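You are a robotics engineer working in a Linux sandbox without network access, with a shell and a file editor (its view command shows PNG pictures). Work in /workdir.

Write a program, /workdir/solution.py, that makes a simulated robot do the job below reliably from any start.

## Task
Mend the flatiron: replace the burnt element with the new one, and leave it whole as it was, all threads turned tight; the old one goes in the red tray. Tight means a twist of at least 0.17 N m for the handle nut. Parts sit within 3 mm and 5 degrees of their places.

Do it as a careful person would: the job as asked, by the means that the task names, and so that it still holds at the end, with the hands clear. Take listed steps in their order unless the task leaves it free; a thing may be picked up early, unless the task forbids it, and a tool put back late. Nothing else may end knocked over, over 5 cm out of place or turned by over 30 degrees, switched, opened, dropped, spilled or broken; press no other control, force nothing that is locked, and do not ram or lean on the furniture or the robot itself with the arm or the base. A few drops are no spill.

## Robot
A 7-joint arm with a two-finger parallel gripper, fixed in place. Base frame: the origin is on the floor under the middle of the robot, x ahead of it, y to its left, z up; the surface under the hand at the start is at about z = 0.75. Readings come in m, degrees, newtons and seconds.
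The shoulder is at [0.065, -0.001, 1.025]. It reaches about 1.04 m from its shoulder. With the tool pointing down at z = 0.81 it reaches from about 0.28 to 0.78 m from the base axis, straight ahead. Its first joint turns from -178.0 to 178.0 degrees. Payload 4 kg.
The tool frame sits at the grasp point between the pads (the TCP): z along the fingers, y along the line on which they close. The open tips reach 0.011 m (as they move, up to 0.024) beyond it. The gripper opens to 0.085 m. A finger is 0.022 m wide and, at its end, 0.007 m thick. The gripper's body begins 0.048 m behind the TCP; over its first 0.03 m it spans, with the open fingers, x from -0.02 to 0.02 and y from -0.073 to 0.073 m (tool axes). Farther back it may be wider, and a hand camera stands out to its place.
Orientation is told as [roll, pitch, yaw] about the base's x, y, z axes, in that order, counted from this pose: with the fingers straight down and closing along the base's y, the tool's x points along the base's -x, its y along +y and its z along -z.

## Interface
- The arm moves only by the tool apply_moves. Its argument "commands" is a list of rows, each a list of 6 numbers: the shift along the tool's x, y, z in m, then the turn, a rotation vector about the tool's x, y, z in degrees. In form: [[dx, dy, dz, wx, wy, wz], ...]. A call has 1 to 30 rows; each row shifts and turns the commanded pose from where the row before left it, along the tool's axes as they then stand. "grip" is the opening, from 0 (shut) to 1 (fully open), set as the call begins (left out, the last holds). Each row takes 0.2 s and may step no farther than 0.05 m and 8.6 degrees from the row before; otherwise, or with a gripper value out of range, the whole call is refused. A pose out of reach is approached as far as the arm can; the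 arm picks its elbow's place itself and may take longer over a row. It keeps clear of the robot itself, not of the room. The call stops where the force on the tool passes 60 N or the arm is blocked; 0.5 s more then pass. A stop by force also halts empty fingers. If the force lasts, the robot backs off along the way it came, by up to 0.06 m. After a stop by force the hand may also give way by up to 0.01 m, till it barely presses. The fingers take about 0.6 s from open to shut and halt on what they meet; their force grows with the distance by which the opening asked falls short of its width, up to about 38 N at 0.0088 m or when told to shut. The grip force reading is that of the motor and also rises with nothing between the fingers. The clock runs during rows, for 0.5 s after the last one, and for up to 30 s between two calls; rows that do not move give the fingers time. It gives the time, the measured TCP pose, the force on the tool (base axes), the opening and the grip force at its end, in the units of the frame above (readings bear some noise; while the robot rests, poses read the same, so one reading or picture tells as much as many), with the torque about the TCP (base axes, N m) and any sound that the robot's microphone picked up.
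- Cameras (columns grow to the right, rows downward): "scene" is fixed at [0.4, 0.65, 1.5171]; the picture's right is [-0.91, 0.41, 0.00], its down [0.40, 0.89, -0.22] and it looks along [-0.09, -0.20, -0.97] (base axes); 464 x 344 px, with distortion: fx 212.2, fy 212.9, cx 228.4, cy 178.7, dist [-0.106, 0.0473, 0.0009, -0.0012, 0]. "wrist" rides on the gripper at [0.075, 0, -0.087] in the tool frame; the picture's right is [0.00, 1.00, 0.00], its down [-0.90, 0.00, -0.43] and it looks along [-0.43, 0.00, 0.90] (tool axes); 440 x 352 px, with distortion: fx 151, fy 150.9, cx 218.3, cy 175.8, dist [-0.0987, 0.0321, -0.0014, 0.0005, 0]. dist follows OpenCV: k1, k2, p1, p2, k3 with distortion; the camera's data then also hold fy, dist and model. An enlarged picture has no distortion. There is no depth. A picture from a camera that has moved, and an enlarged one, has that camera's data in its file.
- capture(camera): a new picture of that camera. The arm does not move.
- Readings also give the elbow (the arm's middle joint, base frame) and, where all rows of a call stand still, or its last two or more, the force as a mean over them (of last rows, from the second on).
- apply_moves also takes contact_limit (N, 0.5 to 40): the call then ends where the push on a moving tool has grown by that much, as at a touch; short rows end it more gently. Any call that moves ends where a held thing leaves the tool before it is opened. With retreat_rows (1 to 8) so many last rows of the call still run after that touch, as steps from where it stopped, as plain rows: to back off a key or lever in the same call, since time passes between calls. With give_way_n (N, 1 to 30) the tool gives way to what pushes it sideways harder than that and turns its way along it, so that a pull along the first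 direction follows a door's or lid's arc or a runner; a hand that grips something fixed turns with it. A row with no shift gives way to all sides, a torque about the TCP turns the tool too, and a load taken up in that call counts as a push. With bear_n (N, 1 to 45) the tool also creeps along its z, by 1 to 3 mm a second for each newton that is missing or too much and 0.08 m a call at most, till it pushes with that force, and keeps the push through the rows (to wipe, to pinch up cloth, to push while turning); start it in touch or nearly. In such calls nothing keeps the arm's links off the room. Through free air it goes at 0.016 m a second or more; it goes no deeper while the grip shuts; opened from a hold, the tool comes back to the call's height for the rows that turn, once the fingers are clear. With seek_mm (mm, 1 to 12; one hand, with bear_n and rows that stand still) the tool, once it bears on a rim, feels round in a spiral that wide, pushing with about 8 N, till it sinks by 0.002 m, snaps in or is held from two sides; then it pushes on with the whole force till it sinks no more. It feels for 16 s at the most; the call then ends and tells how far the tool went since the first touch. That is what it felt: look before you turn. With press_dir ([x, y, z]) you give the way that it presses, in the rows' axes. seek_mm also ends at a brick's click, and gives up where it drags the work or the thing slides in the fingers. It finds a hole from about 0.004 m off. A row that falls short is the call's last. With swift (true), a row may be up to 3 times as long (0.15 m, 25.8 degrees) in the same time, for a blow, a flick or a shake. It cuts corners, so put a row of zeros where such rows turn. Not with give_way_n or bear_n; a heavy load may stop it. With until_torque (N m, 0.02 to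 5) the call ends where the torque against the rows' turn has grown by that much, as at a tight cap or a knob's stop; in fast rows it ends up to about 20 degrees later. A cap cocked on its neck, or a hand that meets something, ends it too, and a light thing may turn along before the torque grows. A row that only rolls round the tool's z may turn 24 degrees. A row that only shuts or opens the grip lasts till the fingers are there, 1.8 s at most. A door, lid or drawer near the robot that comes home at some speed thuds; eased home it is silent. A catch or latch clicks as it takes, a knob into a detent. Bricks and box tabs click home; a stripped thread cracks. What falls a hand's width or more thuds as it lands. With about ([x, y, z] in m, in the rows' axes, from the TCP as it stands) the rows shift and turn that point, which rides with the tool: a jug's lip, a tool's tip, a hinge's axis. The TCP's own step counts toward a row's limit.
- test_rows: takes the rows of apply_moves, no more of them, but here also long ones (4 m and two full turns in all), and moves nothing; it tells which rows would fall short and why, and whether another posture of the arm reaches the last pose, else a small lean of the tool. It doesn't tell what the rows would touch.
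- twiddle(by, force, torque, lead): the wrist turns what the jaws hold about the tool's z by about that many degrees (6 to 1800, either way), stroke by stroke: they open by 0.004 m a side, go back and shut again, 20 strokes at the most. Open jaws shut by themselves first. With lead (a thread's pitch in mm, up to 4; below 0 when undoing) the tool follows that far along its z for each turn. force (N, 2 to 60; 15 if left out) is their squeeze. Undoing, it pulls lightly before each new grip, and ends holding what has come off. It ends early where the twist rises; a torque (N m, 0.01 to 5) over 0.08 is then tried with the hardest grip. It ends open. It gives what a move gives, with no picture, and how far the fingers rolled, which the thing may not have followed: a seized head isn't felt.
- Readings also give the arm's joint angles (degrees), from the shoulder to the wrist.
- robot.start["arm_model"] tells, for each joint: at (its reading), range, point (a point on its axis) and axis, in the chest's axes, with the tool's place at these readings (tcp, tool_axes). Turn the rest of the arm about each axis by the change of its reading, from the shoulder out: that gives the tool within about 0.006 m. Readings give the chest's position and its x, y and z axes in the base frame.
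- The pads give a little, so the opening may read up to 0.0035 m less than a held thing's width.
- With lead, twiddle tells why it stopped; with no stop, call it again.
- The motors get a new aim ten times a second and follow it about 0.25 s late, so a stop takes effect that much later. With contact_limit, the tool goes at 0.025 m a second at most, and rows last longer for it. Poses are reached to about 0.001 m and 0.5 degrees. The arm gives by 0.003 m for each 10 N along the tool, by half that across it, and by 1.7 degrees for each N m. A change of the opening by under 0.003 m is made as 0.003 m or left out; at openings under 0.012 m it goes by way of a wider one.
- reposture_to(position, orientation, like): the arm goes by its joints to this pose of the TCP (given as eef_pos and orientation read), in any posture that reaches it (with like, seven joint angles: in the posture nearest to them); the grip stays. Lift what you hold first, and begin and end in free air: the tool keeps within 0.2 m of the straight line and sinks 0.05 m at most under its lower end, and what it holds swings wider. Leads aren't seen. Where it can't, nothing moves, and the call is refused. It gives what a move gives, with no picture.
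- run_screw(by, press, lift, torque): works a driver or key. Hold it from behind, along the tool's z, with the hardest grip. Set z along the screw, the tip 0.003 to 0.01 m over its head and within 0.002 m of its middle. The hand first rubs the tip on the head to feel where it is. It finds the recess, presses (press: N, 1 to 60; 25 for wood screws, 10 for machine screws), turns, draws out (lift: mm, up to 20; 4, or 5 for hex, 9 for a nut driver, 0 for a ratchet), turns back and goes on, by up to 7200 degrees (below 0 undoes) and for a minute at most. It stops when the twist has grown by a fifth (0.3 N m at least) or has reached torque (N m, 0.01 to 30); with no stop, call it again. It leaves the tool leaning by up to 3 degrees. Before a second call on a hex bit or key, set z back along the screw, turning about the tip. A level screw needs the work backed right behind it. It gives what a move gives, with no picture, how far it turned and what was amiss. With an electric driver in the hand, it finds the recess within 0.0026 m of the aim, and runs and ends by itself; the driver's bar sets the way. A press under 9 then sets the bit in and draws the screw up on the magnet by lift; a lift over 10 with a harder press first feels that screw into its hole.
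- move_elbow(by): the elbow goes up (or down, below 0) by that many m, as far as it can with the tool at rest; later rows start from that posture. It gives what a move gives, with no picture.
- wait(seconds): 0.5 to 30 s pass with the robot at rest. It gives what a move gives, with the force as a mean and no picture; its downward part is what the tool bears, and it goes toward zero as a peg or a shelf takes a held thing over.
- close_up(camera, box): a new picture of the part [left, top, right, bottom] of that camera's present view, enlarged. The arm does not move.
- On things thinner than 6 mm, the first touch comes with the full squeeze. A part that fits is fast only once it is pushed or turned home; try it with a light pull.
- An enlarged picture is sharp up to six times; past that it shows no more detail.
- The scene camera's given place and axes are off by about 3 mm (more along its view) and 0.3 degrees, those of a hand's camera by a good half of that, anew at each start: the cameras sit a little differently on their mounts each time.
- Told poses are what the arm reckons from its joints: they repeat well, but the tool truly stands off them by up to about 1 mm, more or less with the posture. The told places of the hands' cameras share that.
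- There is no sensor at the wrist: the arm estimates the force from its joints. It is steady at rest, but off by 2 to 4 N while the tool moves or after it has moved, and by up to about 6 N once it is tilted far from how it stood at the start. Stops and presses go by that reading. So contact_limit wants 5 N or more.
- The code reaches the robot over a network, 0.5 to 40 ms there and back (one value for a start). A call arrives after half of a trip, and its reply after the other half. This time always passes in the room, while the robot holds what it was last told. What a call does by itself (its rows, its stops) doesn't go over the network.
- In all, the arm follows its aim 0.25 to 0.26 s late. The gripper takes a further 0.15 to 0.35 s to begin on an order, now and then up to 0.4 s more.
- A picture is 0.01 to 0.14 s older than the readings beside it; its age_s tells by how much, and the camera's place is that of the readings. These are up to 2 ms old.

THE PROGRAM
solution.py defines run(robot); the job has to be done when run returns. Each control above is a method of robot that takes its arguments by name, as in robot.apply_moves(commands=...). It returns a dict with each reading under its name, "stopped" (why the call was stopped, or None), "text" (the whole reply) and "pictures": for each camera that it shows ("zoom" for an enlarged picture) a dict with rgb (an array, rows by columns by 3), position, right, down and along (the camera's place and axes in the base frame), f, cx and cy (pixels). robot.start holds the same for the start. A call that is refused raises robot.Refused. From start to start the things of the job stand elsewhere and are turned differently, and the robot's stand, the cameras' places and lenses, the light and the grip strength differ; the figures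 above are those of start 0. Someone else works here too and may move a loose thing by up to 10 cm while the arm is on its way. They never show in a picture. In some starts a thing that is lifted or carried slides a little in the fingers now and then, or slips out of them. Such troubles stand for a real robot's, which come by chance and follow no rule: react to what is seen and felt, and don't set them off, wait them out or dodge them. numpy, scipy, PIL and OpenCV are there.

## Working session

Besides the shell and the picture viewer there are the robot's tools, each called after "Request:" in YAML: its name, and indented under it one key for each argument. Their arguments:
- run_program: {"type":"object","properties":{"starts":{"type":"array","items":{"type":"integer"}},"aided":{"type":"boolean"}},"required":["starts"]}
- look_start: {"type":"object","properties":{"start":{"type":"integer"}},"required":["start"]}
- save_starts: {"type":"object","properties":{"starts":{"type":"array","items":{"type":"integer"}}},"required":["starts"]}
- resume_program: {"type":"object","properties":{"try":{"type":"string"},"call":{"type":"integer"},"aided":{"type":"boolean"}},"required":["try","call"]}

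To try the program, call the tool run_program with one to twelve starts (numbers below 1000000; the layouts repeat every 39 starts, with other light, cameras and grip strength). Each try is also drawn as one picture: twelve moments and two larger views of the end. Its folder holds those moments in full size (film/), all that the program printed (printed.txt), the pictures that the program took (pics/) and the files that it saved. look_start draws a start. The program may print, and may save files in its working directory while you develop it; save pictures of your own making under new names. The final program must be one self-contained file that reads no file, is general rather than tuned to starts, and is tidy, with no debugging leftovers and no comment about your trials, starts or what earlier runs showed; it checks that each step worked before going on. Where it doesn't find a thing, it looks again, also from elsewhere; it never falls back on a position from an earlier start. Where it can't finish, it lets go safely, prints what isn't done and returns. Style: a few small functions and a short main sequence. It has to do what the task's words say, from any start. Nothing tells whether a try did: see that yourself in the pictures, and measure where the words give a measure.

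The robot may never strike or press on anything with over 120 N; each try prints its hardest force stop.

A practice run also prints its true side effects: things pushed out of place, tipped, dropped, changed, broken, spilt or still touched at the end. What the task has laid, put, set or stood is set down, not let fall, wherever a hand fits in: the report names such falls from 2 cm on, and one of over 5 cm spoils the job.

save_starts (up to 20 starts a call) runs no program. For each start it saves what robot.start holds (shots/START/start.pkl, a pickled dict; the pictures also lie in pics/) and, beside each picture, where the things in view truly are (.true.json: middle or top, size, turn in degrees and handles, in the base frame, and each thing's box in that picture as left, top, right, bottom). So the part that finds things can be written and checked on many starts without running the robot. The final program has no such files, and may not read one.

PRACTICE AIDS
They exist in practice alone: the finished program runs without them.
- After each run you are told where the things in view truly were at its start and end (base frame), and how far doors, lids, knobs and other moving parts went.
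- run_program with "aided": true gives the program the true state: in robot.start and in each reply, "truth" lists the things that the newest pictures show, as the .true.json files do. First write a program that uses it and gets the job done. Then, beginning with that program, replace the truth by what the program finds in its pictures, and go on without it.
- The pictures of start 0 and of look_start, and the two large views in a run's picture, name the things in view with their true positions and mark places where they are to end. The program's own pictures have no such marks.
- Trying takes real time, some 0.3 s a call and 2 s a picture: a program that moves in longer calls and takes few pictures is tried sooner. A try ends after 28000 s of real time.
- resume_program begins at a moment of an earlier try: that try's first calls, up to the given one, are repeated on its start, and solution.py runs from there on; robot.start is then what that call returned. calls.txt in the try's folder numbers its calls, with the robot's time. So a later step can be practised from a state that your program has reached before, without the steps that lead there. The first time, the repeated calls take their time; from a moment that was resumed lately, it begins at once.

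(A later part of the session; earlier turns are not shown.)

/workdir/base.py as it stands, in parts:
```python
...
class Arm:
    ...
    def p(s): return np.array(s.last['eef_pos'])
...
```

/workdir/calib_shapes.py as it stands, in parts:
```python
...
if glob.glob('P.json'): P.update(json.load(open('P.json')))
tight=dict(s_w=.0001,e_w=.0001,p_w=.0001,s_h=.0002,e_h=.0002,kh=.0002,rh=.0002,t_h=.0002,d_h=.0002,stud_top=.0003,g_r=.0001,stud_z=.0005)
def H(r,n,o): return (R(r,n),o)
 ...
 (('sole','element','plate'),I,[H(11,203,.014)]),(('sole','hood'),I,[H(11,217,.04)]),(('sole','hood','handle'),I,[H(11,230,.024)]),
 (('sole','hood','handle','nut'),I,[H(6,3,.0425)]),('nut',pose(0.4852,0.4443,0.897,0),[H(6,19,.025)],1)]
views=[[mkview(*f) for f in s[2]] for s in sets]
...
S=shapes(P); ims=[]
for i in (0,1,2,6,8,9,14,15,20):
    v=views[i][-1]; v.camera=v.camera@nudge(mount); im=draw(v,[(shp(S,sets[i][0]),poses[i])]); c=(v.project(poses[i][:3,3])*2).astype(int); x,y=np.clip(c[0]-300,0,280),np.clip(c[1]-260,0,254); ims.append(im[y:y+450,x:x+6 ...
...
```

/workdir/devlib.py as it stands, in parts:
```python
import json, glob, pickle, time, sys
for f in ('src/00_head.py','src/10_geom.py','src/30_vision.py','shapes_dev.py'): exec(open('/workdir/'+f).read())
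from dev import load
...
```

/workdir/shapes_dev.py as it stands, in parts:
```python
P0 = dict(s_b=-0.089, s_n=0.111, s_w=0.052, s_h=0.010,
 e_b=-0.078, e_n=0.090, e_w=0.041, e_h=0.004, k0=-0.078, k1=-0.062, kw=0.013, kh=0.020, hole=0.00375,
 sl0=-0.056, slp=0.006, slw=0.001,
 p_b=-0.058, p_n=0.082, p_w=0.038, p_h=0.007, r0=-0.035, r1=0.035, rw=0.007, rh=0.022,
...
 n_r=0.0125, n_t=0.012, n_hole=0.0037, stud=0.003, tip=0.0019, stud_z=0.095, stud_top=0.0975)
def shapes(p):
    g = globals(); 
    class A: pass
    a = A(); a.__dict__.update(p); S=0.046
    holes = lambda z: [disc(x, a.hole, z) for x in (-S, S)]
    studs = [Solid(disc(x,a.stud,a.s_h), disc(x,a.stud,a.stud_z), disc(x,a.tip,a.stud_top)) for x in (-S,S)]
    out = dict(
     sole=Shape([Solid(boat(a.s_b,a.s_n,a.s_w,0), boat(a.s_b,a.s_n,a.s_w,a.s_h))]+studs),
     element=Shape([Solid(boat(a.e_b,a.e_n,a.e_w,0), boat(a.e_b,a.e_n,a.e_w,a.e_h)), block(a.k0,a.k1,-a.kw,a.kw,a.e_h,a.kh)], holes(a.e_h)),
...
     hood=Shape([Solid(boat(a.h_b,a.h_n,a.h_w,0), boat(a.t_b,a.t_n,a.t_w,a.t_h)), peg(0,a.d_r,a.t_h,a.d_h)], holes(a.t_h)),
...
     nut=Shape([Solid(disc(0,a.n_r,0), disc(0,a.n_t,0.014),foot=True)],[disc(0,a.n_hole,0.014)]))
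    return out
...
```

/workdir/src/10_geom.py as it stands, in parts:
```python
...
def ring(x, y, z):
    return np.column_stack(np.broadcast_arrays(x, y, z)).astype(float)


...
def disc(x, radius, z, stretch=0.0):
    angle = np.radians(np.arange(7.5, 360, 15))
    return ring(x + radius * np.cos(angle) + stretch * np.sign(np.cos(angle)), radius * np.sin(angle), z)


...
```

View /workdir/view/a.png

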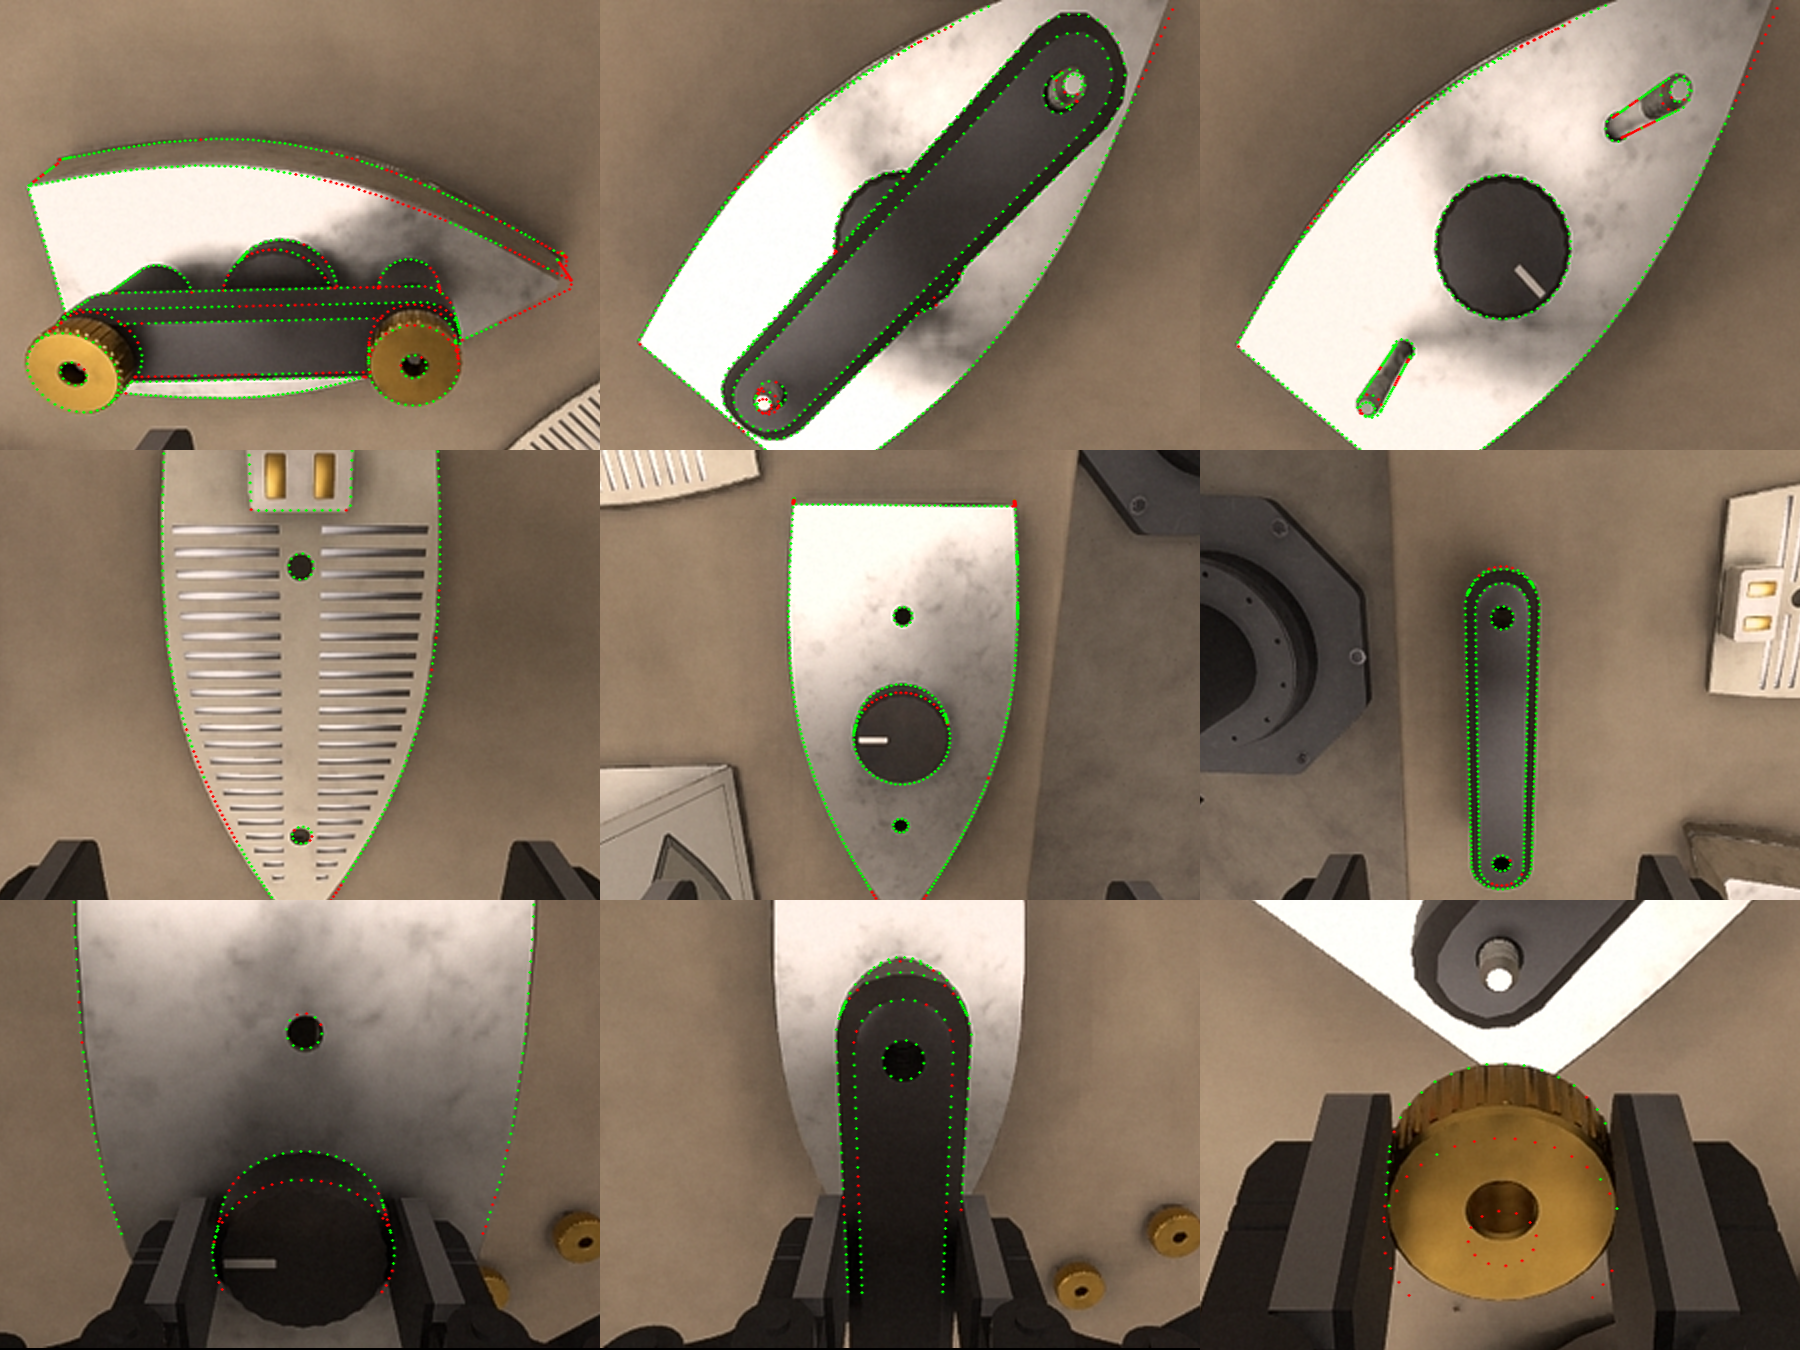

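```bash
cd /workdir; python3 - <<'E'
s=open('shapes_dev.py').read()
s=s.replace("def shapes(p):\n    g = globals(); \n","""TT=np.array([0,.1,.2,.3,.38,.46,.54,.62,.7,.8,.9,1])
for i,t in enumerate(TT): P0['w%d'%i]=0.04*float(0.88+0.12*np.sin(np.pi*t/.6) if t<.3 else max(.03,np.cos(np.pi*(t-.3)/1.4)))
P0.update(s_b=-.088,s_n=.112,t_n=.102,n_h=0.014,g_z0=.033,g_s=.048,g_ts=.048,post=.011)
def shapes(p):
    W=np.array([p['w%d'%i] for i in range(len(TT))])/0.04
    def boat(b,n,h,z):
        x=b+(n-b)*TT; return ring(np.r_[x,x[::-1]],h*np.r_[-W,W[::-1]],z)
""")
s=s.replace("disc(0,a.n_t,0.014)","disc(0,a.n_t,a.n_h)").replace("disc(0,a.n_hole,0.014)","disc(0,a.n_hole,a.n_h)")
open('shapes_dev.py','w').write(s)
s=open('calib_shapes.py').read()
s=s.replace("0.4443,0.897","0.4443,0.890").replace("tight=dict(","tight=dict(w3=.00005,s_n=.0002,e_n=.0002,p_n=.0002,t_n=.0005,")
s=s.replace("for i in (0,1,2,6,8,9,14,15,20)","print((np.array([P['w%d'%i] for i in range(12)])/.04).round(3))\nfor i in (0,2,5,6,7,10,11,19,20)")
open('calib_shapes.py','w').write(s)
E
rm P.json; time python3 calib_shapes.py | tail -25
```

```text
5 0.806442276974584 [-0.12  2.01  1.82  0.06  0.   -0.16]
6 0.8059822879762691 [-0.11  2.    1.82  0.06  0.   -0.16]
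{'s_b': -87.9, 's_n': 111.8, 's_w': 51.5, 's_h': 10.0, 'e_b': -77.9, 'e_n': 90.3, 'e_w': 41.2, 'e_h': 4.0, 'k0': -76.6, 'k1': -61.3, 'kw': 12.5, 'kh': 20.0, 'hole': 3.6, 'sl0': -56.0, 'slp': 6.0, 'slw': 1.0, 'p_b': -57.7, 'p_n': 81.9, 'p_w': 38.0, 'p_h': 5.7, 'r0': -35.7, 'r1': 35.8, 'rw': 6.9, 'rh': 22.1, 'h_b': -88.0, 'h_n': 108.6, 'h_w': 50.6, 't_b': -84.6, 't_n': 102.5, 't_w': 45.6, 't_h': 28.3, 'd_r': 19.5, 'd_h': 41.7, 'g_r': 12.1, 'g_s': 48.3, 'g_z0': 32.3, 'g_z1': 46.8, 'g_t': 8.7, 'g_ts': 47.8, 'post': 11.3, 'n_r': 12.5, 'n_t': 12.2, 'n_hole': 3.5, 'stud': 2.9, 'tip': 1.8, 'stud_z': 95.3, 'stud_top': 97.6, 'w0': 35.0, 'w1': 37.4, 'w2': 38.9, 'w3': 39.9, 'w4': 39.2, 'w5': 38.0, 'w6': 35.5, 'w7': 31.9, 'w8': 27.1, 'w9': 19.6, 'w10': 10.3, 'w11': 0.8, 'n_h': 14.3}
('sole', 'hood', 'handle', 'nut') [-0.1 -0.3 -0.3  0.   0.   0.1]
('sole', 'hood', 'handle') [-0.5 -0.8  0.3  0.  -0.   0.4]
('sole', 'hood') [-0.4 -0.8  0.1 -0.1  0.   0.3]
('sole', 'element', 'plate') [ 0.  -0.8 -0.1 -0.1 -0.   0.1]
('sole', 'element') [ 0.1 -0.8 -0.  -0.1 -0.1  0.2]
('sole',) [ 0.  -0.8 -0.1 -0.1 -0.   0.1]
element [-0.3  0.7  0.1  0.  -0.   0.2]
plate [-0.3  0.1 -0.1 -0.   0.   0.3]
hood [ 0.9 -0.2 -0.1  0.  -0.  -0.1]
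handle [ 0.   0.   0.1  0.   0.  -0.3]
nut [ 0.3  0.5 -0.1  0.   0.  -0.5]
element [-0.7 -0.2 -0.2 -0.1  0.1  0.4]
element [-1.  -0.6  0.1 -0.   0.1 -0.3]
plate [-0.4  0.5 -0.1 -0.5  1.4  0.1]
hood [ 0.5 -0.3  0.7 -0.6 -0.5 -0.2]
handle [ 1.   0.4  0.1  0.   0.1 -0.1]
('sole', 'element', 'plate') [ 0.1 -0.2  0.3  0.   0.   0. ]
('sole', 'hood') [-0.1  0.2  0.1  0.1  0.   0.3]
('sole', 'hood', 'handle') [ 0.  -0.1  0.   0.   0.1  0.1]
('sole', 'hood', 'handle', 'nut') [-0.2 -1.  -0.  -0.  -0.   0.1]
nut [-0.3  0.4  0.9  0.2 -0.4 -0.1]
[0.874 0.934 0.972 0.997 0.981 0.95  0.888 0.798 0.678 0.491 0.256 0.019]
real	0m45.396s
user	1m0.957s
sys	0m2.183s
```

View /workdir/view/a.png

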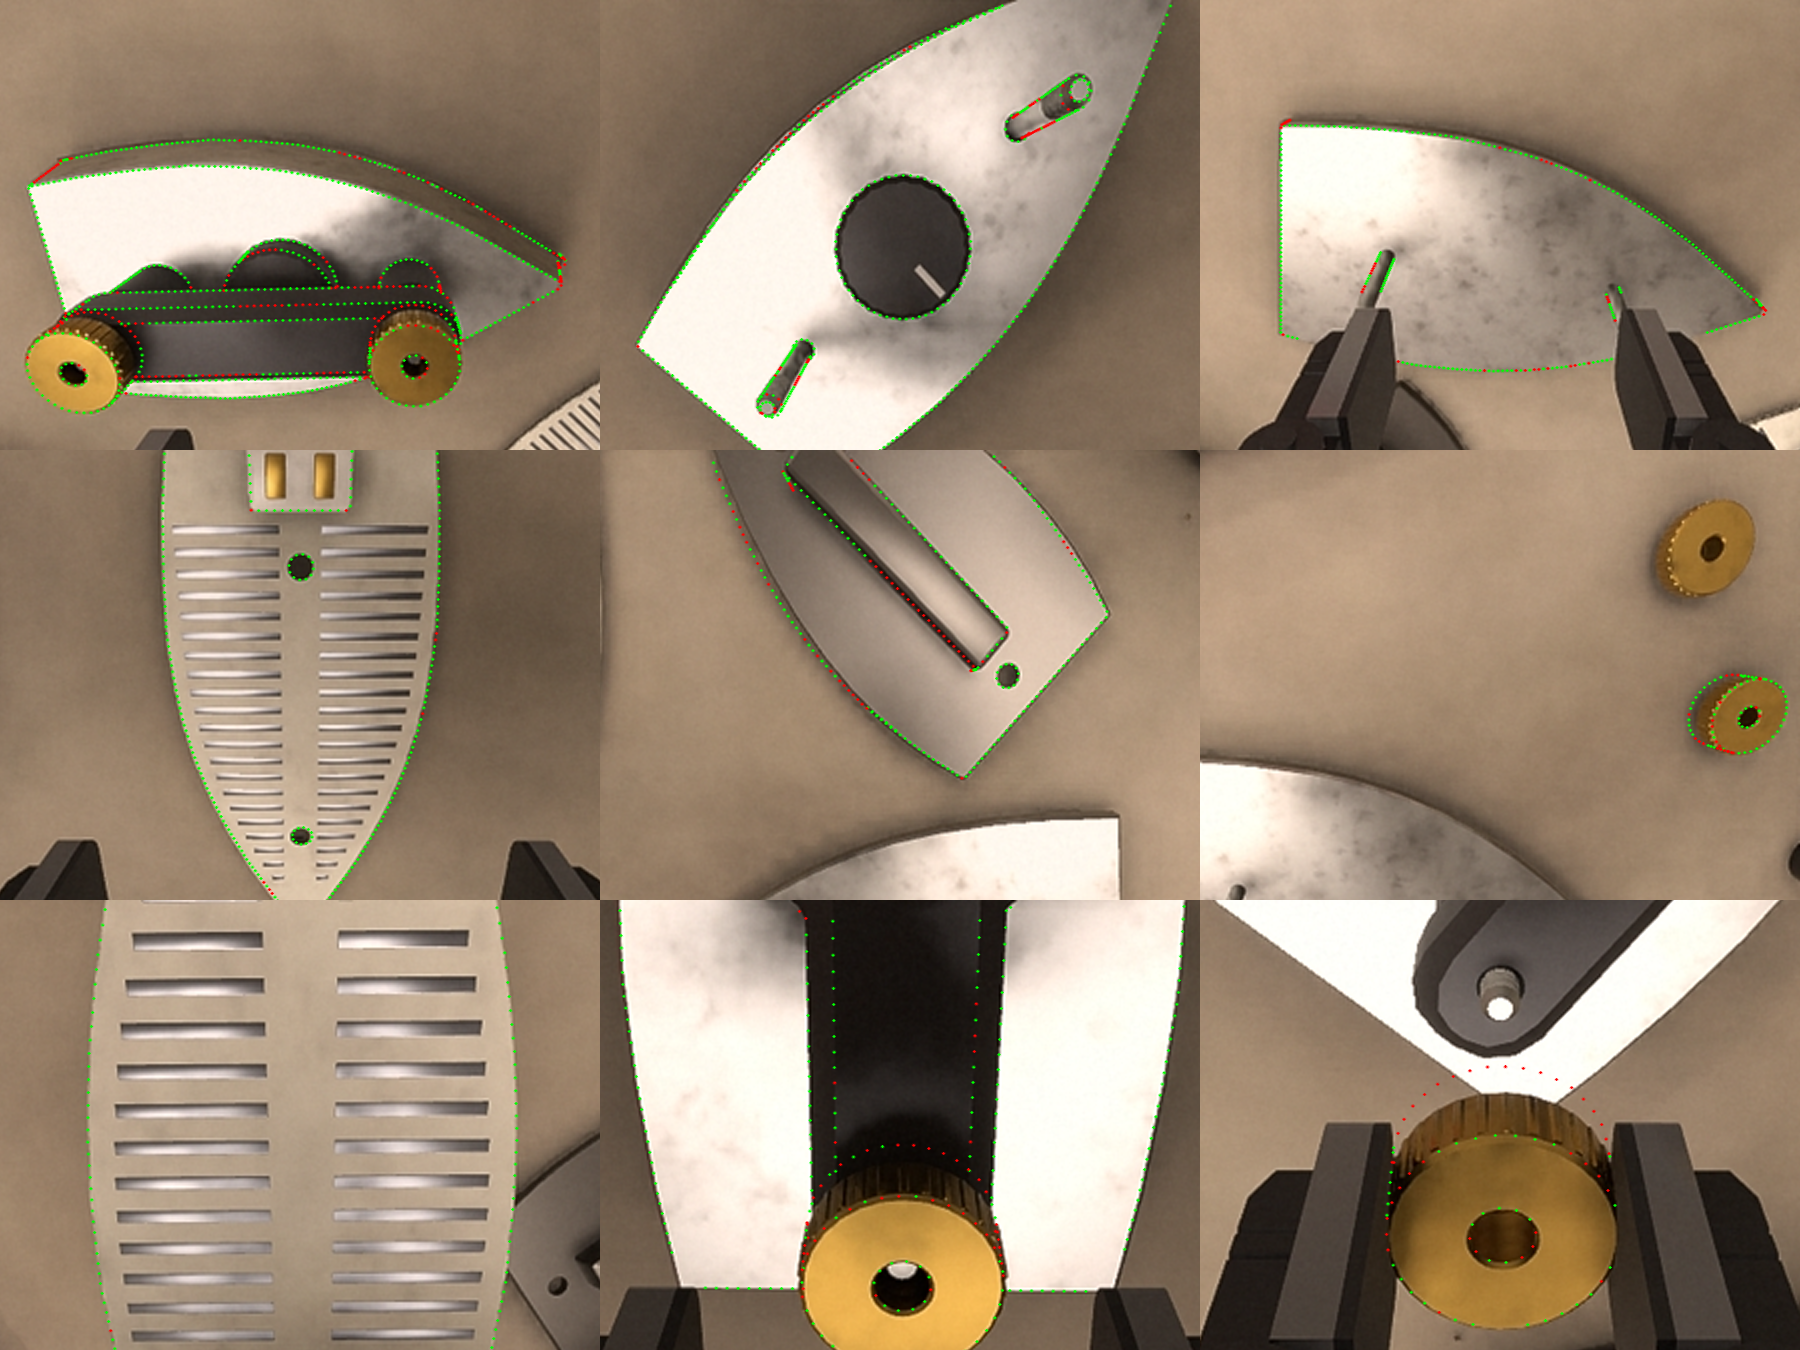

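```bash
cd /workdir && ls -la . src runs && cat src/00_head.py src/10_geom.py
```

```text
.:
total 100
drwxr-xr-x  8 agent agent  4096 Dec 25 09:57 .
drwxr-xr-x 22 root  root   4096 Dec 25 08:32 ..
-rw-r--r--  1 agent agent  1678 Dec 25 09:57 P.json
-rw-r--r--  1 agent agent 18394 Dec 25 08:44 all.txt
-rw-r--r--  1 agent agent  2824 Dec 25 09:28 base.py
-rw-r--r--  1 agent agent  3421 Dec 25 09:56 calib_shapes.py
-rw-r--r--  1 agent agent  1241 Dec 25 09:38 dev.py
-rw-r--r--  1 agent agent  1297 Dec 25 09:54 devlib.py
-rw-r--r--  1 agent agent   643 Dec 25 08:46 mm.py
-rw-r--r--  1 agent agent   951 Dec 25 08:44 mont.py
-rw-r--r--  1 agent agent  1098 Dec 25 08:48 ortho.py
drwxr-xr-x  2 agent agent  4096 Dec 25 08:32 pics
drwxr-xr-x 14 agent agent  4096 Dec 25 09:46 runs
-rw-r--r--  1 agent agent  2508 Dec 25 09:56 shapes_dev.py
drwxr-xr-x 41 agent agent  4096 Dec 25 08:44 shots
-rw-r--r--  1 agent agent  3813 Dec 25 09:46 solution.py
drwxr-xr-x  2 agent agent  4096 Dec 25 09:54 src
drwxr-xr-x  3 agent agent  4096 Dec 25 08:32 start0
-rw-r--r--  1 agent agent  1714 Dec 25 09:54 t1.py
-rw-r--r--  1 agent agent   690 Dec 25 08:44 tab.py
drwxr-xr-x  2 agent agent  4096 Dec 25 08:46 view

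runs:
total 56
drwxr-xr-x 14 agent agent 4096 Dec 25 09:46 .
drwxr-xr-x  8 agent agent 4096 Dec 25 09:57 ..
drwxr-xr-x  3 agent agent 4096 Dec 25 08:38 002_start1
drwxr-xr-x  4 agent agent 4096 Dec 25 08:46 004_start12
drwxr-xr-x  4 agent agent 4096 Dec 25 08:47 005_start12
drwxr-xr-x  4 agent agent 4096 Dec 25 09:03 006_start12
drwxr-xr-x  4 agent agent 4096 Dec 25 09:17 007_start12
drwxr-xr-x  4 agent agent 4096 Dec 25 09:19 008_start12
drwxr-xr-x  4 agent agent 4096 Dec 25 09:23 009_start12
drwxr-xr-x  4 agent agent 4096 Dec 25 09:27 010_start12
drwxr-xr-x  4 agent agent 4096 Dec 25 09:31 011_start12
drwxr-xr-x  4 agent agent 4096 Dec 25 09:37 012_start12
drwxr-xr-x  4 agent agent 4096 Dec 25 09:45 013_start12
drwxr-xr-x  4 agent agent 4096 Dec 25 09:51 014_start12

src:
total 28
drwxr-xr-x 2 agent agent 4096 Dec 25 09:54 .
drwxr-xr-x 8 agent agent 4096 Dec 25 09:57 ..
-rw-r--r-- 1 agent agent  273 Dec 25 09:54 00_head.py
-rw-r--r-- 1 agent agent 4494 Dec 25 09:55 10_geom.py
-rw-r--r-- 1 agent agent 5520 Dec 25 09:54 30_vision.py
"""Mends the flatiron: takes it apart, swaps the element and builds it up again."""
import cv2
import numpy as np
from numpy.linalg import inv, norm
from scipy import ndimage
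from scipy.spatial import ConvexHull
from scipy.spatial.transform import Rotation

TABLE = 0.75


# ---------------------------------------------------------------- geometry

def pose(x=0.0, y=0.0, z=0.0, yaw=0.0):
    """A 4 x 4 pose that is turned by yaw degrees about z."""
    c, s = np.cos(np.radians(yaw)), np.sin(np.radians(yaw))
    return np.array([[c, -s, 0, x], [s, c, 0, y], [0, 0, 1, z], [0, 0, 0, 1.0]])


def nudge(six):
    """The pose of a shift (m) and a rotation vector (degrees)."""
    frame = np.eye(4)
    frame[:3, :3] = Rotation.from_rotvec(np.radians(six[3:])).as_matrix()
    frame[:3, 3] = six[:3]
    return frame


def six_of(frame):
    return np.r_[frame[:3, 3], Rotation.from_matrix(frame[:3, :3]).as_rotvec(degrees=True)]


def carried(frame, points):
    return points @ frame[:3, :3].T + frame[:3, 3]


def yaw_of(frame):
    return np.degrees(np.arctan2(frame[1, 0], frame[0, 0]))


def tilt_of(frame):
    return np.degrees(np.arccos(min(1.0, frame[2, 2])))


def wrap(degrees):
    return (degrees + 180) % 360 - 180


def gap(a, b):
    """The level distance between two poses."""
    return norm(a[:2, 3] - b[:2, 3])


def ring(x, y, z):
    return np.column_stack(np.broadcast_arrays(x, y, z)).astype(float)


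def boat(back, nose, half, z):
    """The outline that soleplate, element, pressure plate and hood share."""
    t = np.r_[0, 0.1, 0.2, np.linspace(0.3, 0.985, 11)]
    width = np.where(t < 0.3, 0.88 + 0.12 * np.sin(np.pi * t / 0.6), np.cos(np.pi * (t - 0.3) / 1.4))
    x = back + (nose - back) * t / t[-1]
    return ring(np.r_[x, x[::-1]], half * np.r_[-width, width[::-1]], z)


def disc(x, radius, z, stretch=0.0):
    angle = np.radians(np.arange(7.5, 360, 15))
    return ring(x + radius * np.cos(angle) + stretch * np.sign(np.cos(angle)), radius * np.sin(angle), z)


def oblong(x0, x1, y0, y1, z):
    return ring([x0, x1, x1, x0], [y0, y0, y1, y1], z)


def along(a, b, spacing=0.002):
    """Points on the segments from a to b, about evenly spaced, with their directions."""
    length = norm(b - a, axis=1)
    ends = np.cumsum(length)
    count = max(12, int(ends[-1] / spacing))
    s = (np.arange(count) + 0.5) * ends[-1] / count
    k = np.searchsorted(ends, s)
    way = (b - a)[k] / length[k, None]
    return np.hstack([b[k] - way * (ends[k] - s)[:, None], way])


class Solid:
    """A convex body, given by its rims from the bottom up; the lowest shows only with foot."""

    def __init__(self, *rims, foot=False):
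        self.rims, self.foot = rims, foot
        self.planes = np.unique(ConvexHull(np.vstack(rims)).equations.round(5), axis=0)

    def hides(self, points, eye):
        depth = points @ self.planes[:, :3].T + self.planes[:, 3] + 0.0003
        rate = (eye - points) @ self.planes[:, :3].T + 1e-12
        t = -depth / rate
        return np.where(rate < 0, t, 0).max(1).clip(0) < np.where(rate > 0, t, 1).min(1).clip(None, 1)

    def flanks(self, eye):
        """The upright edges along which the body turns away from the eye."""
        edges = []
        for low, high in zip(self.rims, self.rims[1:]):
            facing = (np.cross(np.roll(low, -1, 0) - low, high - low) * (eye - low)).sum(1) > 0
            turn = facing != np.roll(facing, 1)
            if turn.any() and high[0, 2] - low[0, 2] > 0.005:
                edges.append(along(low[turn], high[turn]))
        return edges


def block(x0, x1, y0, y1, z0, z1):
    return Solid(oblong(x0, x1, y0, y1, z0), oblong(x0, x1, y0, y1, z1))


def peg(x, radius, z0, z1):
    return Solid(disc(x, radius, z0), disc(x, radius, z1), foot=True)


class Shape:
    """Solids and flat marks: what a thing shows of edges, and what it hides."""

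    def __init__(self, solids, marks=()):
        self.solids, self.marks = list(solids), list(marks)
        loops = [rim for solid in self.solids for rim in solid.rims[not solid.foot:]] + self.marks
        self.edges = np.vstack([along(loop, np.roll(loop, -1, 0)) for loop in loops])

    def hides(self, points, eye):
        return np.any([solid.hides(points, eye) for solid in self.solids], axis=0)

    def seen_from(self, eye):
        edges = np.vstack([self.edges] + [e for solid in self.solids for e in solid.flanks(eye)])
        return edges[~self.hides(edges[:, :3], eye)]


def joined(placed):
    """One shape made of (shape, pose) pairs."""
    solids = [Solid(*(carried(at, rim) for rim in solid.rims), foot=solid.foot)
              for shape, at in placed for solid in shape.solids]
    return Shape(solids, [carried(at, mark) for shape, at in placed for mark in shape.marks])
```

```bash
cd /workdir && cat src/30_vision.py shapes_dev.py devlib.py P.json
```

```text
# ---------------------------------------------------------------- seeing

def sample(image, uv):
    uv = np.clip(uv, -9, 9999).astype(np.float32)
    return cv2.remap(image, uv[..., 0], uv[..., 1], cv2.INTER_LINEAR, borderMode=cv2.BORDER_REPLICATE)


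def slopes(image):
    return [cv2.Scharr(image, cv2.CV_32F, dx, 1 - dx, scale=1 / 32) for dx in (1, 0)]


class View:
    """A picture with its camera, and the (shape, pose) pairs that stand in its way."""

    def __init__(self, picture, mount=np.eye(4), blockers=()):
        told = np.eye(4)
        told[:3] = np.column_stack([picture[key] for key in ("right", "down", "along", "position")])
        self.camera = told @ mount
        self.focal = np.array([picture["f"], picture.get("fy", picture["f"])])
        self.centre = np.array([picture["cx"], picture["cy"]])
        self.dist = picture.get("dist", np.zeros(5))
        self.rgb = picture["rgb"].astype(np.float32)
        self.tone = cv2.GaussianBlur(16 * np.sqrt(self.rgb + 6), (0, 0), 0.7)
        self.slopes = slopes(self.tone)
        self.grain = max(0.5, float(np.median(norm(self.slopes[0], axis=2))))
        self.blockers = list(blockers)

    def project(self, points, camera=None):
        local = carried(inv(self.camera if camera is None else camera), points)
        depth = np.maximum(local[..., 2], 1e-3)
        x, y = local[..., 0] / depth, local[..., 1] / depth
        k1, k2, p1, p2, k3 = self.dist
        r2 = x * x + y * y
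        gain = 1 + r2 * (k1 + r2 * (k2 + r2 * k3))
        bent = [x * gain + 2 * p1 * x * y + p2 * (r2 + 2 * x * x), y * gain + p1 * (r2 + 2 * y * y) + 2 * p2 * x * y]
        return np.stack(bent, -1) * self.focal + self.centre

    def shows(self, points):
        uv = self.project(points)
        clear = np.all((uv > 2) & (uv < np.array(self.rgb.shape[1::-1]) - 3), axis=-1)
        for shape, at in self.blockers:
            back = inv(at)
            clear[clear] = ~shape.hides(carried(back, points[clear]), carried(back, self.camera[:3, 3]))
        return clear

    def edges_of(self, shape, at):
        edges = shape.seen_from(carried(inv(at), self.camera[:3, 3]))
        return edges[self.shows(carried(at, edges[:, :3]))]

    def match(self, edges, at, camera, reach):
        """For each model edge: its normal, how far off a like edge lies in the picture (px), and its weight."""
        uv = self.project(carried(at, edges[:, :3]), camera)
        way = self.project(carried(at, edges[:, :3] + 1e-4 * edges[:, 3:]), camera) - uv
        normal = way[:, ::-1] * [1, -1] / (norm(way, axis=1, keepdims=True) + 1e-12)
        steps = np.arange(-np.ceil(reach) - 1, np.ceil(reach) + 1.5)
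        gx, gy = (sample(g, uv[:, None] + normal[:, None] * steps[:, None]) for g in self.slopes)
        nx, ny = normal.T[:, :, None, None].astype(np.float32)
        across, aside = norm(gx * nx + gy * ny, axis=2), norm(gy * nx - gx * ny, axis=2)
        before, here, after = across[:, :-2], across[:, 1:-1], across[:, 2:]
        peak = (here >= before) & (here > after) & (here > 2.5 * aside[:, 1:-1]) & (here > 2.5 * self.grain)
        offset = steps[1:-1] + 0.5 * (after - before) / np.maximum(2 * here - before - after, 1e-6)
        weight = peak * here / (here + 6 * self.grain)
        best = np.arange(len(uv)), np.argmax(weight * np.exp(-1.5 * (offset / reach) ** 2), axis=1)
        return normal, np.where(peak[best], offset[best], 0), weight[best]


FLAT = np.array([0.01, 0.01, 0.0007, 0.15, 0.15, 10])
LOOSE = np.array([0.01, 0.01, 0.01, 10, 10, 10])
FIXED = np.full(6, 1e-7)
UNITS = np.array([1e-4, 1e-4, 1e-4, 0.05, 0.05, 0.05])


def fit(views, shape, start, freedom=FLAT, reach=0.005, mount_freedom=FIXED):
    """Draws a shape onto the edges in the views.

    Returns its pose, the share of its edges that the views bear out, and the
    correction of the camera's mount, as far as that is left free.
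    """
    state, prior = np.zeros(12), np.r_[freedom, mount_freedom] ** -2.0
    steps = np.diag(np.r_[UNITS, UNITS])[:12 if mount_freedom is not FIXED else 6]
    for turn, shrink in enumerate((1, 1, 0.7, 0.5, 0.35, 0.25, 0.15, 0, 0)):
        at, mount = start @ nudge(state[:6]), nudge(state[6:])
        if turn in (0, 5):
            shown = [(view, view.edges_of(shape, at)) for view in views]
            shown = [(view, edges) for view, edges in shown if len(edges) > 8]
            if not shown:
                return start, 0.0, np.eye(4)
        trials = [(start @ nudge(s[:6]), nudge(s[6:])) for s in state + steps]
        normal_matrix, pull, agree = np.diag(prior), -prior * state, []
        for view, edges in shown:
            pixels = max(1.5, shrink * reach * view.focal[0] / norm(view.camera[:3, 3] - at[:3, 3]))
            normal, offset, weight = view.match(edges, at, view.camera @ mount, pixels)
            uv = view.project(carried(at, edges[:, :3]), view.camera @ mount)
            moved = np.array([view.project(carried(a, edges[:, :3]), view.camera @ m) - uv for a, m in trials])
            rates = np.zeros((12, len(edges)))
            rates[:len(steps)] = (moved * normal).sum(2) / steps.sum(1)[:, None]
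            agree.append((weight > 0) & (abs(offset) < 1.2))
            weight = weight / (1 + (2 * offset / pixels) ** 2) / 4
            normal_matrix += (rates * weight) @ rates.T
            pull += (rates * weight) @ offset
        state += np.linalg.solve(normal_matrix, pull)
    return start @ nudge(state[:6]), float(np.concatenate(agree).mean()), nudge(state[6:])


P0 = dict(s_b=-0.089, s_n=0.111, s_w=0.052, s_h=0.010,
 e_b=-0.078, e_n=0.090, e_w=0.041, e_h=0.004, k0=-0.078, k1=-0.062, kw=0.013, kh=0.020, hole=0.00375,
 sl0=-0.056, slp=0.006, slw=0.001,
 p_b=-0.058, p_n=0.082, p_w=0.038, p_h=0.007, r0=-0.035, r1=0.035, rw=0.007, rh=0.022,
 h_b=-0.088, h_n=0.109, h_w=0.051, t_b=-0.085, t_n=0.101, t_w=0.0455, t_h=0.0285, d_r=0.020, d_h=0.042,
 g_r=0.012, g_s=0.047, g_z0=0.036, g_z1=0.046, g_t=0.0085, g_ts=0.047, post=0.010,
 n_r=0.0125, n_t=0.012, n_hole=0.0037, stud=0.003, tip=0.0019, stud_z=0.095, stud_top=0.0975)
TT=np.array([0,.1,.2,.3,.38,.46,.54,.62,.7,.8,.9,1])
for i,t in enumerate(TT): P0['w%d'%i]=0.04*float(0.88+0.12*np.sin(np.pi*t/.6) if t<.3 else max(.03,np.cos(np.pi*(t-.3)/1.4)))
P0.update(s_b=-.088,s_n=.112,t_n=.102,n_h=0.014,g_z0=.033,g_s=.048,g_ts=.048,post=.011)
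def shapes(p):
    W=np.array([p['w%d'%i] for i in range(len(TT))])/0.04
    def boat(b,n,h,z):
        x=b+(n-b)*TT; return ring(np.r_[x,x[::-1]],h*np.r_[-W,W[::-1]],z)
    class A: pass
    a = A(); a.__dict__.update(p); S=0.046
    holes = lambda z: [disc(x, a.hole, z) for x in (-S, S)]
    studs = [Solid(disc(x,a.stud,a.s_h), disc(x,a.stud,a.stud_z), disc(x,a.tip,a.stud_top)) for x in (-S,S)]
    out = dict(
     sole=Shape([Solid(boat(a.s_b,a.s_n,a.s_w,0), boat(a.s_b,a.s_n,a.s_w,a.s_h))]+studs),
     element=Shape([Solid(boat(a.e_b,a.e_n,a.e_w,0), boat(a.e_b,a.e_n,a.e_w,a.e_h)), block(a.k0,a.k1,-a.kw,a.kw,a.e_h,a.kh)], holes(a.e_h)),
     plate=Shape([Solid(boat(a.p_b,a.p_n,a.p_w,0), boat(a.p_b,a.p_n,a.p_w,a.p_h),foot=True), block(a.r0,a.r1,-a.rw,a.rw,a.p_h,a.rh)], holes(a.p_h)),
     hood=Shape([Solid(boat(a.h_b,a.h_n,a.h_w,0), boat(a.t_b,a.t_n,a.t_w,a.t_h)), peg(0,a.d_r,a.t_h,a.d_h)], holes(a.t_h)),
     handle=Shape([Solid(disc(0,a.g_r,a.g_z0,a.g_s), disc(0,a.g_r,a.g_z1,a.g_s), disc(0,a.g_t,0.05,a.g_ts),foot=True)]+[peg(x,a.post,0,a.g_z0) for x in (-S,S)], holes(0.05)),
     nut=Shape([Solid(disc(0,a.n_r,0), disc(0,a.n_t,a.n_h),foot=True)],[disc(0,a.n_hole,a.n_h)]))
    return out
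def hand(opening):
    half = opening/2; tip = np.sqrt(0.0567**2-(half-0.0055)**2)-0.032
    parts=[block(-0.04,0.04,-0.075,0.075,-0.07,-0.046)]
    for s in (-1,1):
        parts += [block(-0.0125,0.0125,*sorted([s*(half-0.0005),s*(half+0.009)]),-0.03,tip+0.001),
                  block(-0.009,0.009,*sorted([s*half,s*(half+0.016)]),-0.03,tip-0.008),
                  block(-0.021,0.021,*sorted([s*(half-0.002),s*(half+0.035)]),-0.05,tip-0.036)]
    return Shape(parts)
import json, glob, pickle, time, sys
for f in ('src/00_head.py','src/10_geom.py','src/30_vision.py','shapes_dev.py'): exec(open('/workdir/'+f).read())
from dev import load
MOUNT = np.eye(4); MOUNT[:3,:3]=np.array([[0,1,0],[-0.9028,0,-0.43],[-0.43,0,0.9028]]).T; MOUNT[:3,3]=[0.075,0,-0.0867]
def mkview(f, opening, mount=np.eye(4)):
    v = View(load(f), mount); v.tool = v.camera @ inv(mount) @ inv(MOUNT); v.blockers=[(hand(opening), v.tool)]; return v
def draw(view, items, sc=2):
    im = cv2.resize(view.rgb[...,::-1].astype(np.uint8), None, fx=sc, fy=sc, interpolation=cv2.INTER_CUBIC)
    for shape, at in items:
        e = view.edges_of(shape, at)
        if not len(e): continue
        n, off, w = view.match(e, at, view.camera, 1.5)
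        for (u,v),o,ww in zip(view.project(carried(at,e[:,:3])),off,w):
            cv2.circle(im,(int((u+.5)*sc*16-8),int((v+.5)*sc*16-8)),14,(0,255,0) if ww>0 and abs(o)<1.2 else (0,0,255),-1,cv2.LINE_AA,4)
    return im
def grid(ims, cols, f='view/a.png'):
    H=max(i.shape[0] for i in ims); W=max(i.shape[1] for i in ims)
    ims=[cv2.copyMakeBorder(i,0,H-i.shape[0],0,W-i.shape[1],0) for i in ims]
    while len(ims)%cols: ims.append(np.zeros_like(ims[0]))
    cv2.imwrite(f,np.vstack([np.hstack(ims[i:i+cols]) for i in range(0,len(ims),cols)]))
{"s_b": -0.08794695020503084, "s_n": 0.11176368367045059, "s_w": 0.05149044967315285, "s_h": 0.01000456732144153, "e_b": -0.07790858131882918, "e_n": 0.0902857839689682, "e_w": 0.04124729010536123, "e_h": 0.003952398694788331, "k0": -0.0765517551021679, "k1": -0.061325883132186176, "kw": 0.012475720296151035, "kh": 0.020030196736408108, "hole": 0.0035727887779895624, "sl0": -0.056, "slp": 0.006, "slw": 0.001, "p_b": -0.05771144712169936, "p_n": 0.0818764830970252, "p_w": 0.0379945587641223, "p_h": 0.005681851697529063, "r0": -0.03574663411722679, "r1": 0.03581438184252142, "rw": 0.0068573956795083485, "rh": 0.022051277232905918, "h_b": -0.08795466562207953, "h_n": 0.10855155289556725, "h_w": 0.050570834073550966, "t_b": -0.08455297466685267, "t_n": 0.10249481293842343, "t_w": 0.04563464572192236, "t_h": 0.028286157546066865, "d_r": 0.01954311494844787, "d_h": 0.041736507594552406, "g_r": 0.012067005320404363, "g_s": 0.04830108425882166, "g_z0": 0.032304484384024224, "g_z1": 0.046767888537224855, "g_t": 0.00867633620447675, "g_ts": 0.047823975266719866, "post": 0.011269023468611488, "n_r": 0.012484815280570908, "n_t": 0.012224923520065548, "n_hole": 0.0034666970615753363, "stud": 0.0029283665055606146, "tip": 0.0017790880971539828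, "stud_z": 0.09534599723076055, "stud_top": 0.09763225635949649, "w0": 0.03496560939967705, "w1": 0.037365212099064446, "w2": 0.038894940084767224, "w3": 0.03989489909515484, "w4": 0.039241918435202555, "w5": 0.037992214596464804, "w6": 0.03550126651620397, "w7": 0.031903191205012525, "w8": 0.027133748208036365, "w9": 0.019640240912654986, "w10": 0.010259176322611242, "w11": 0.0007734515156136342, "n_h": 0.01434343553350691}
```

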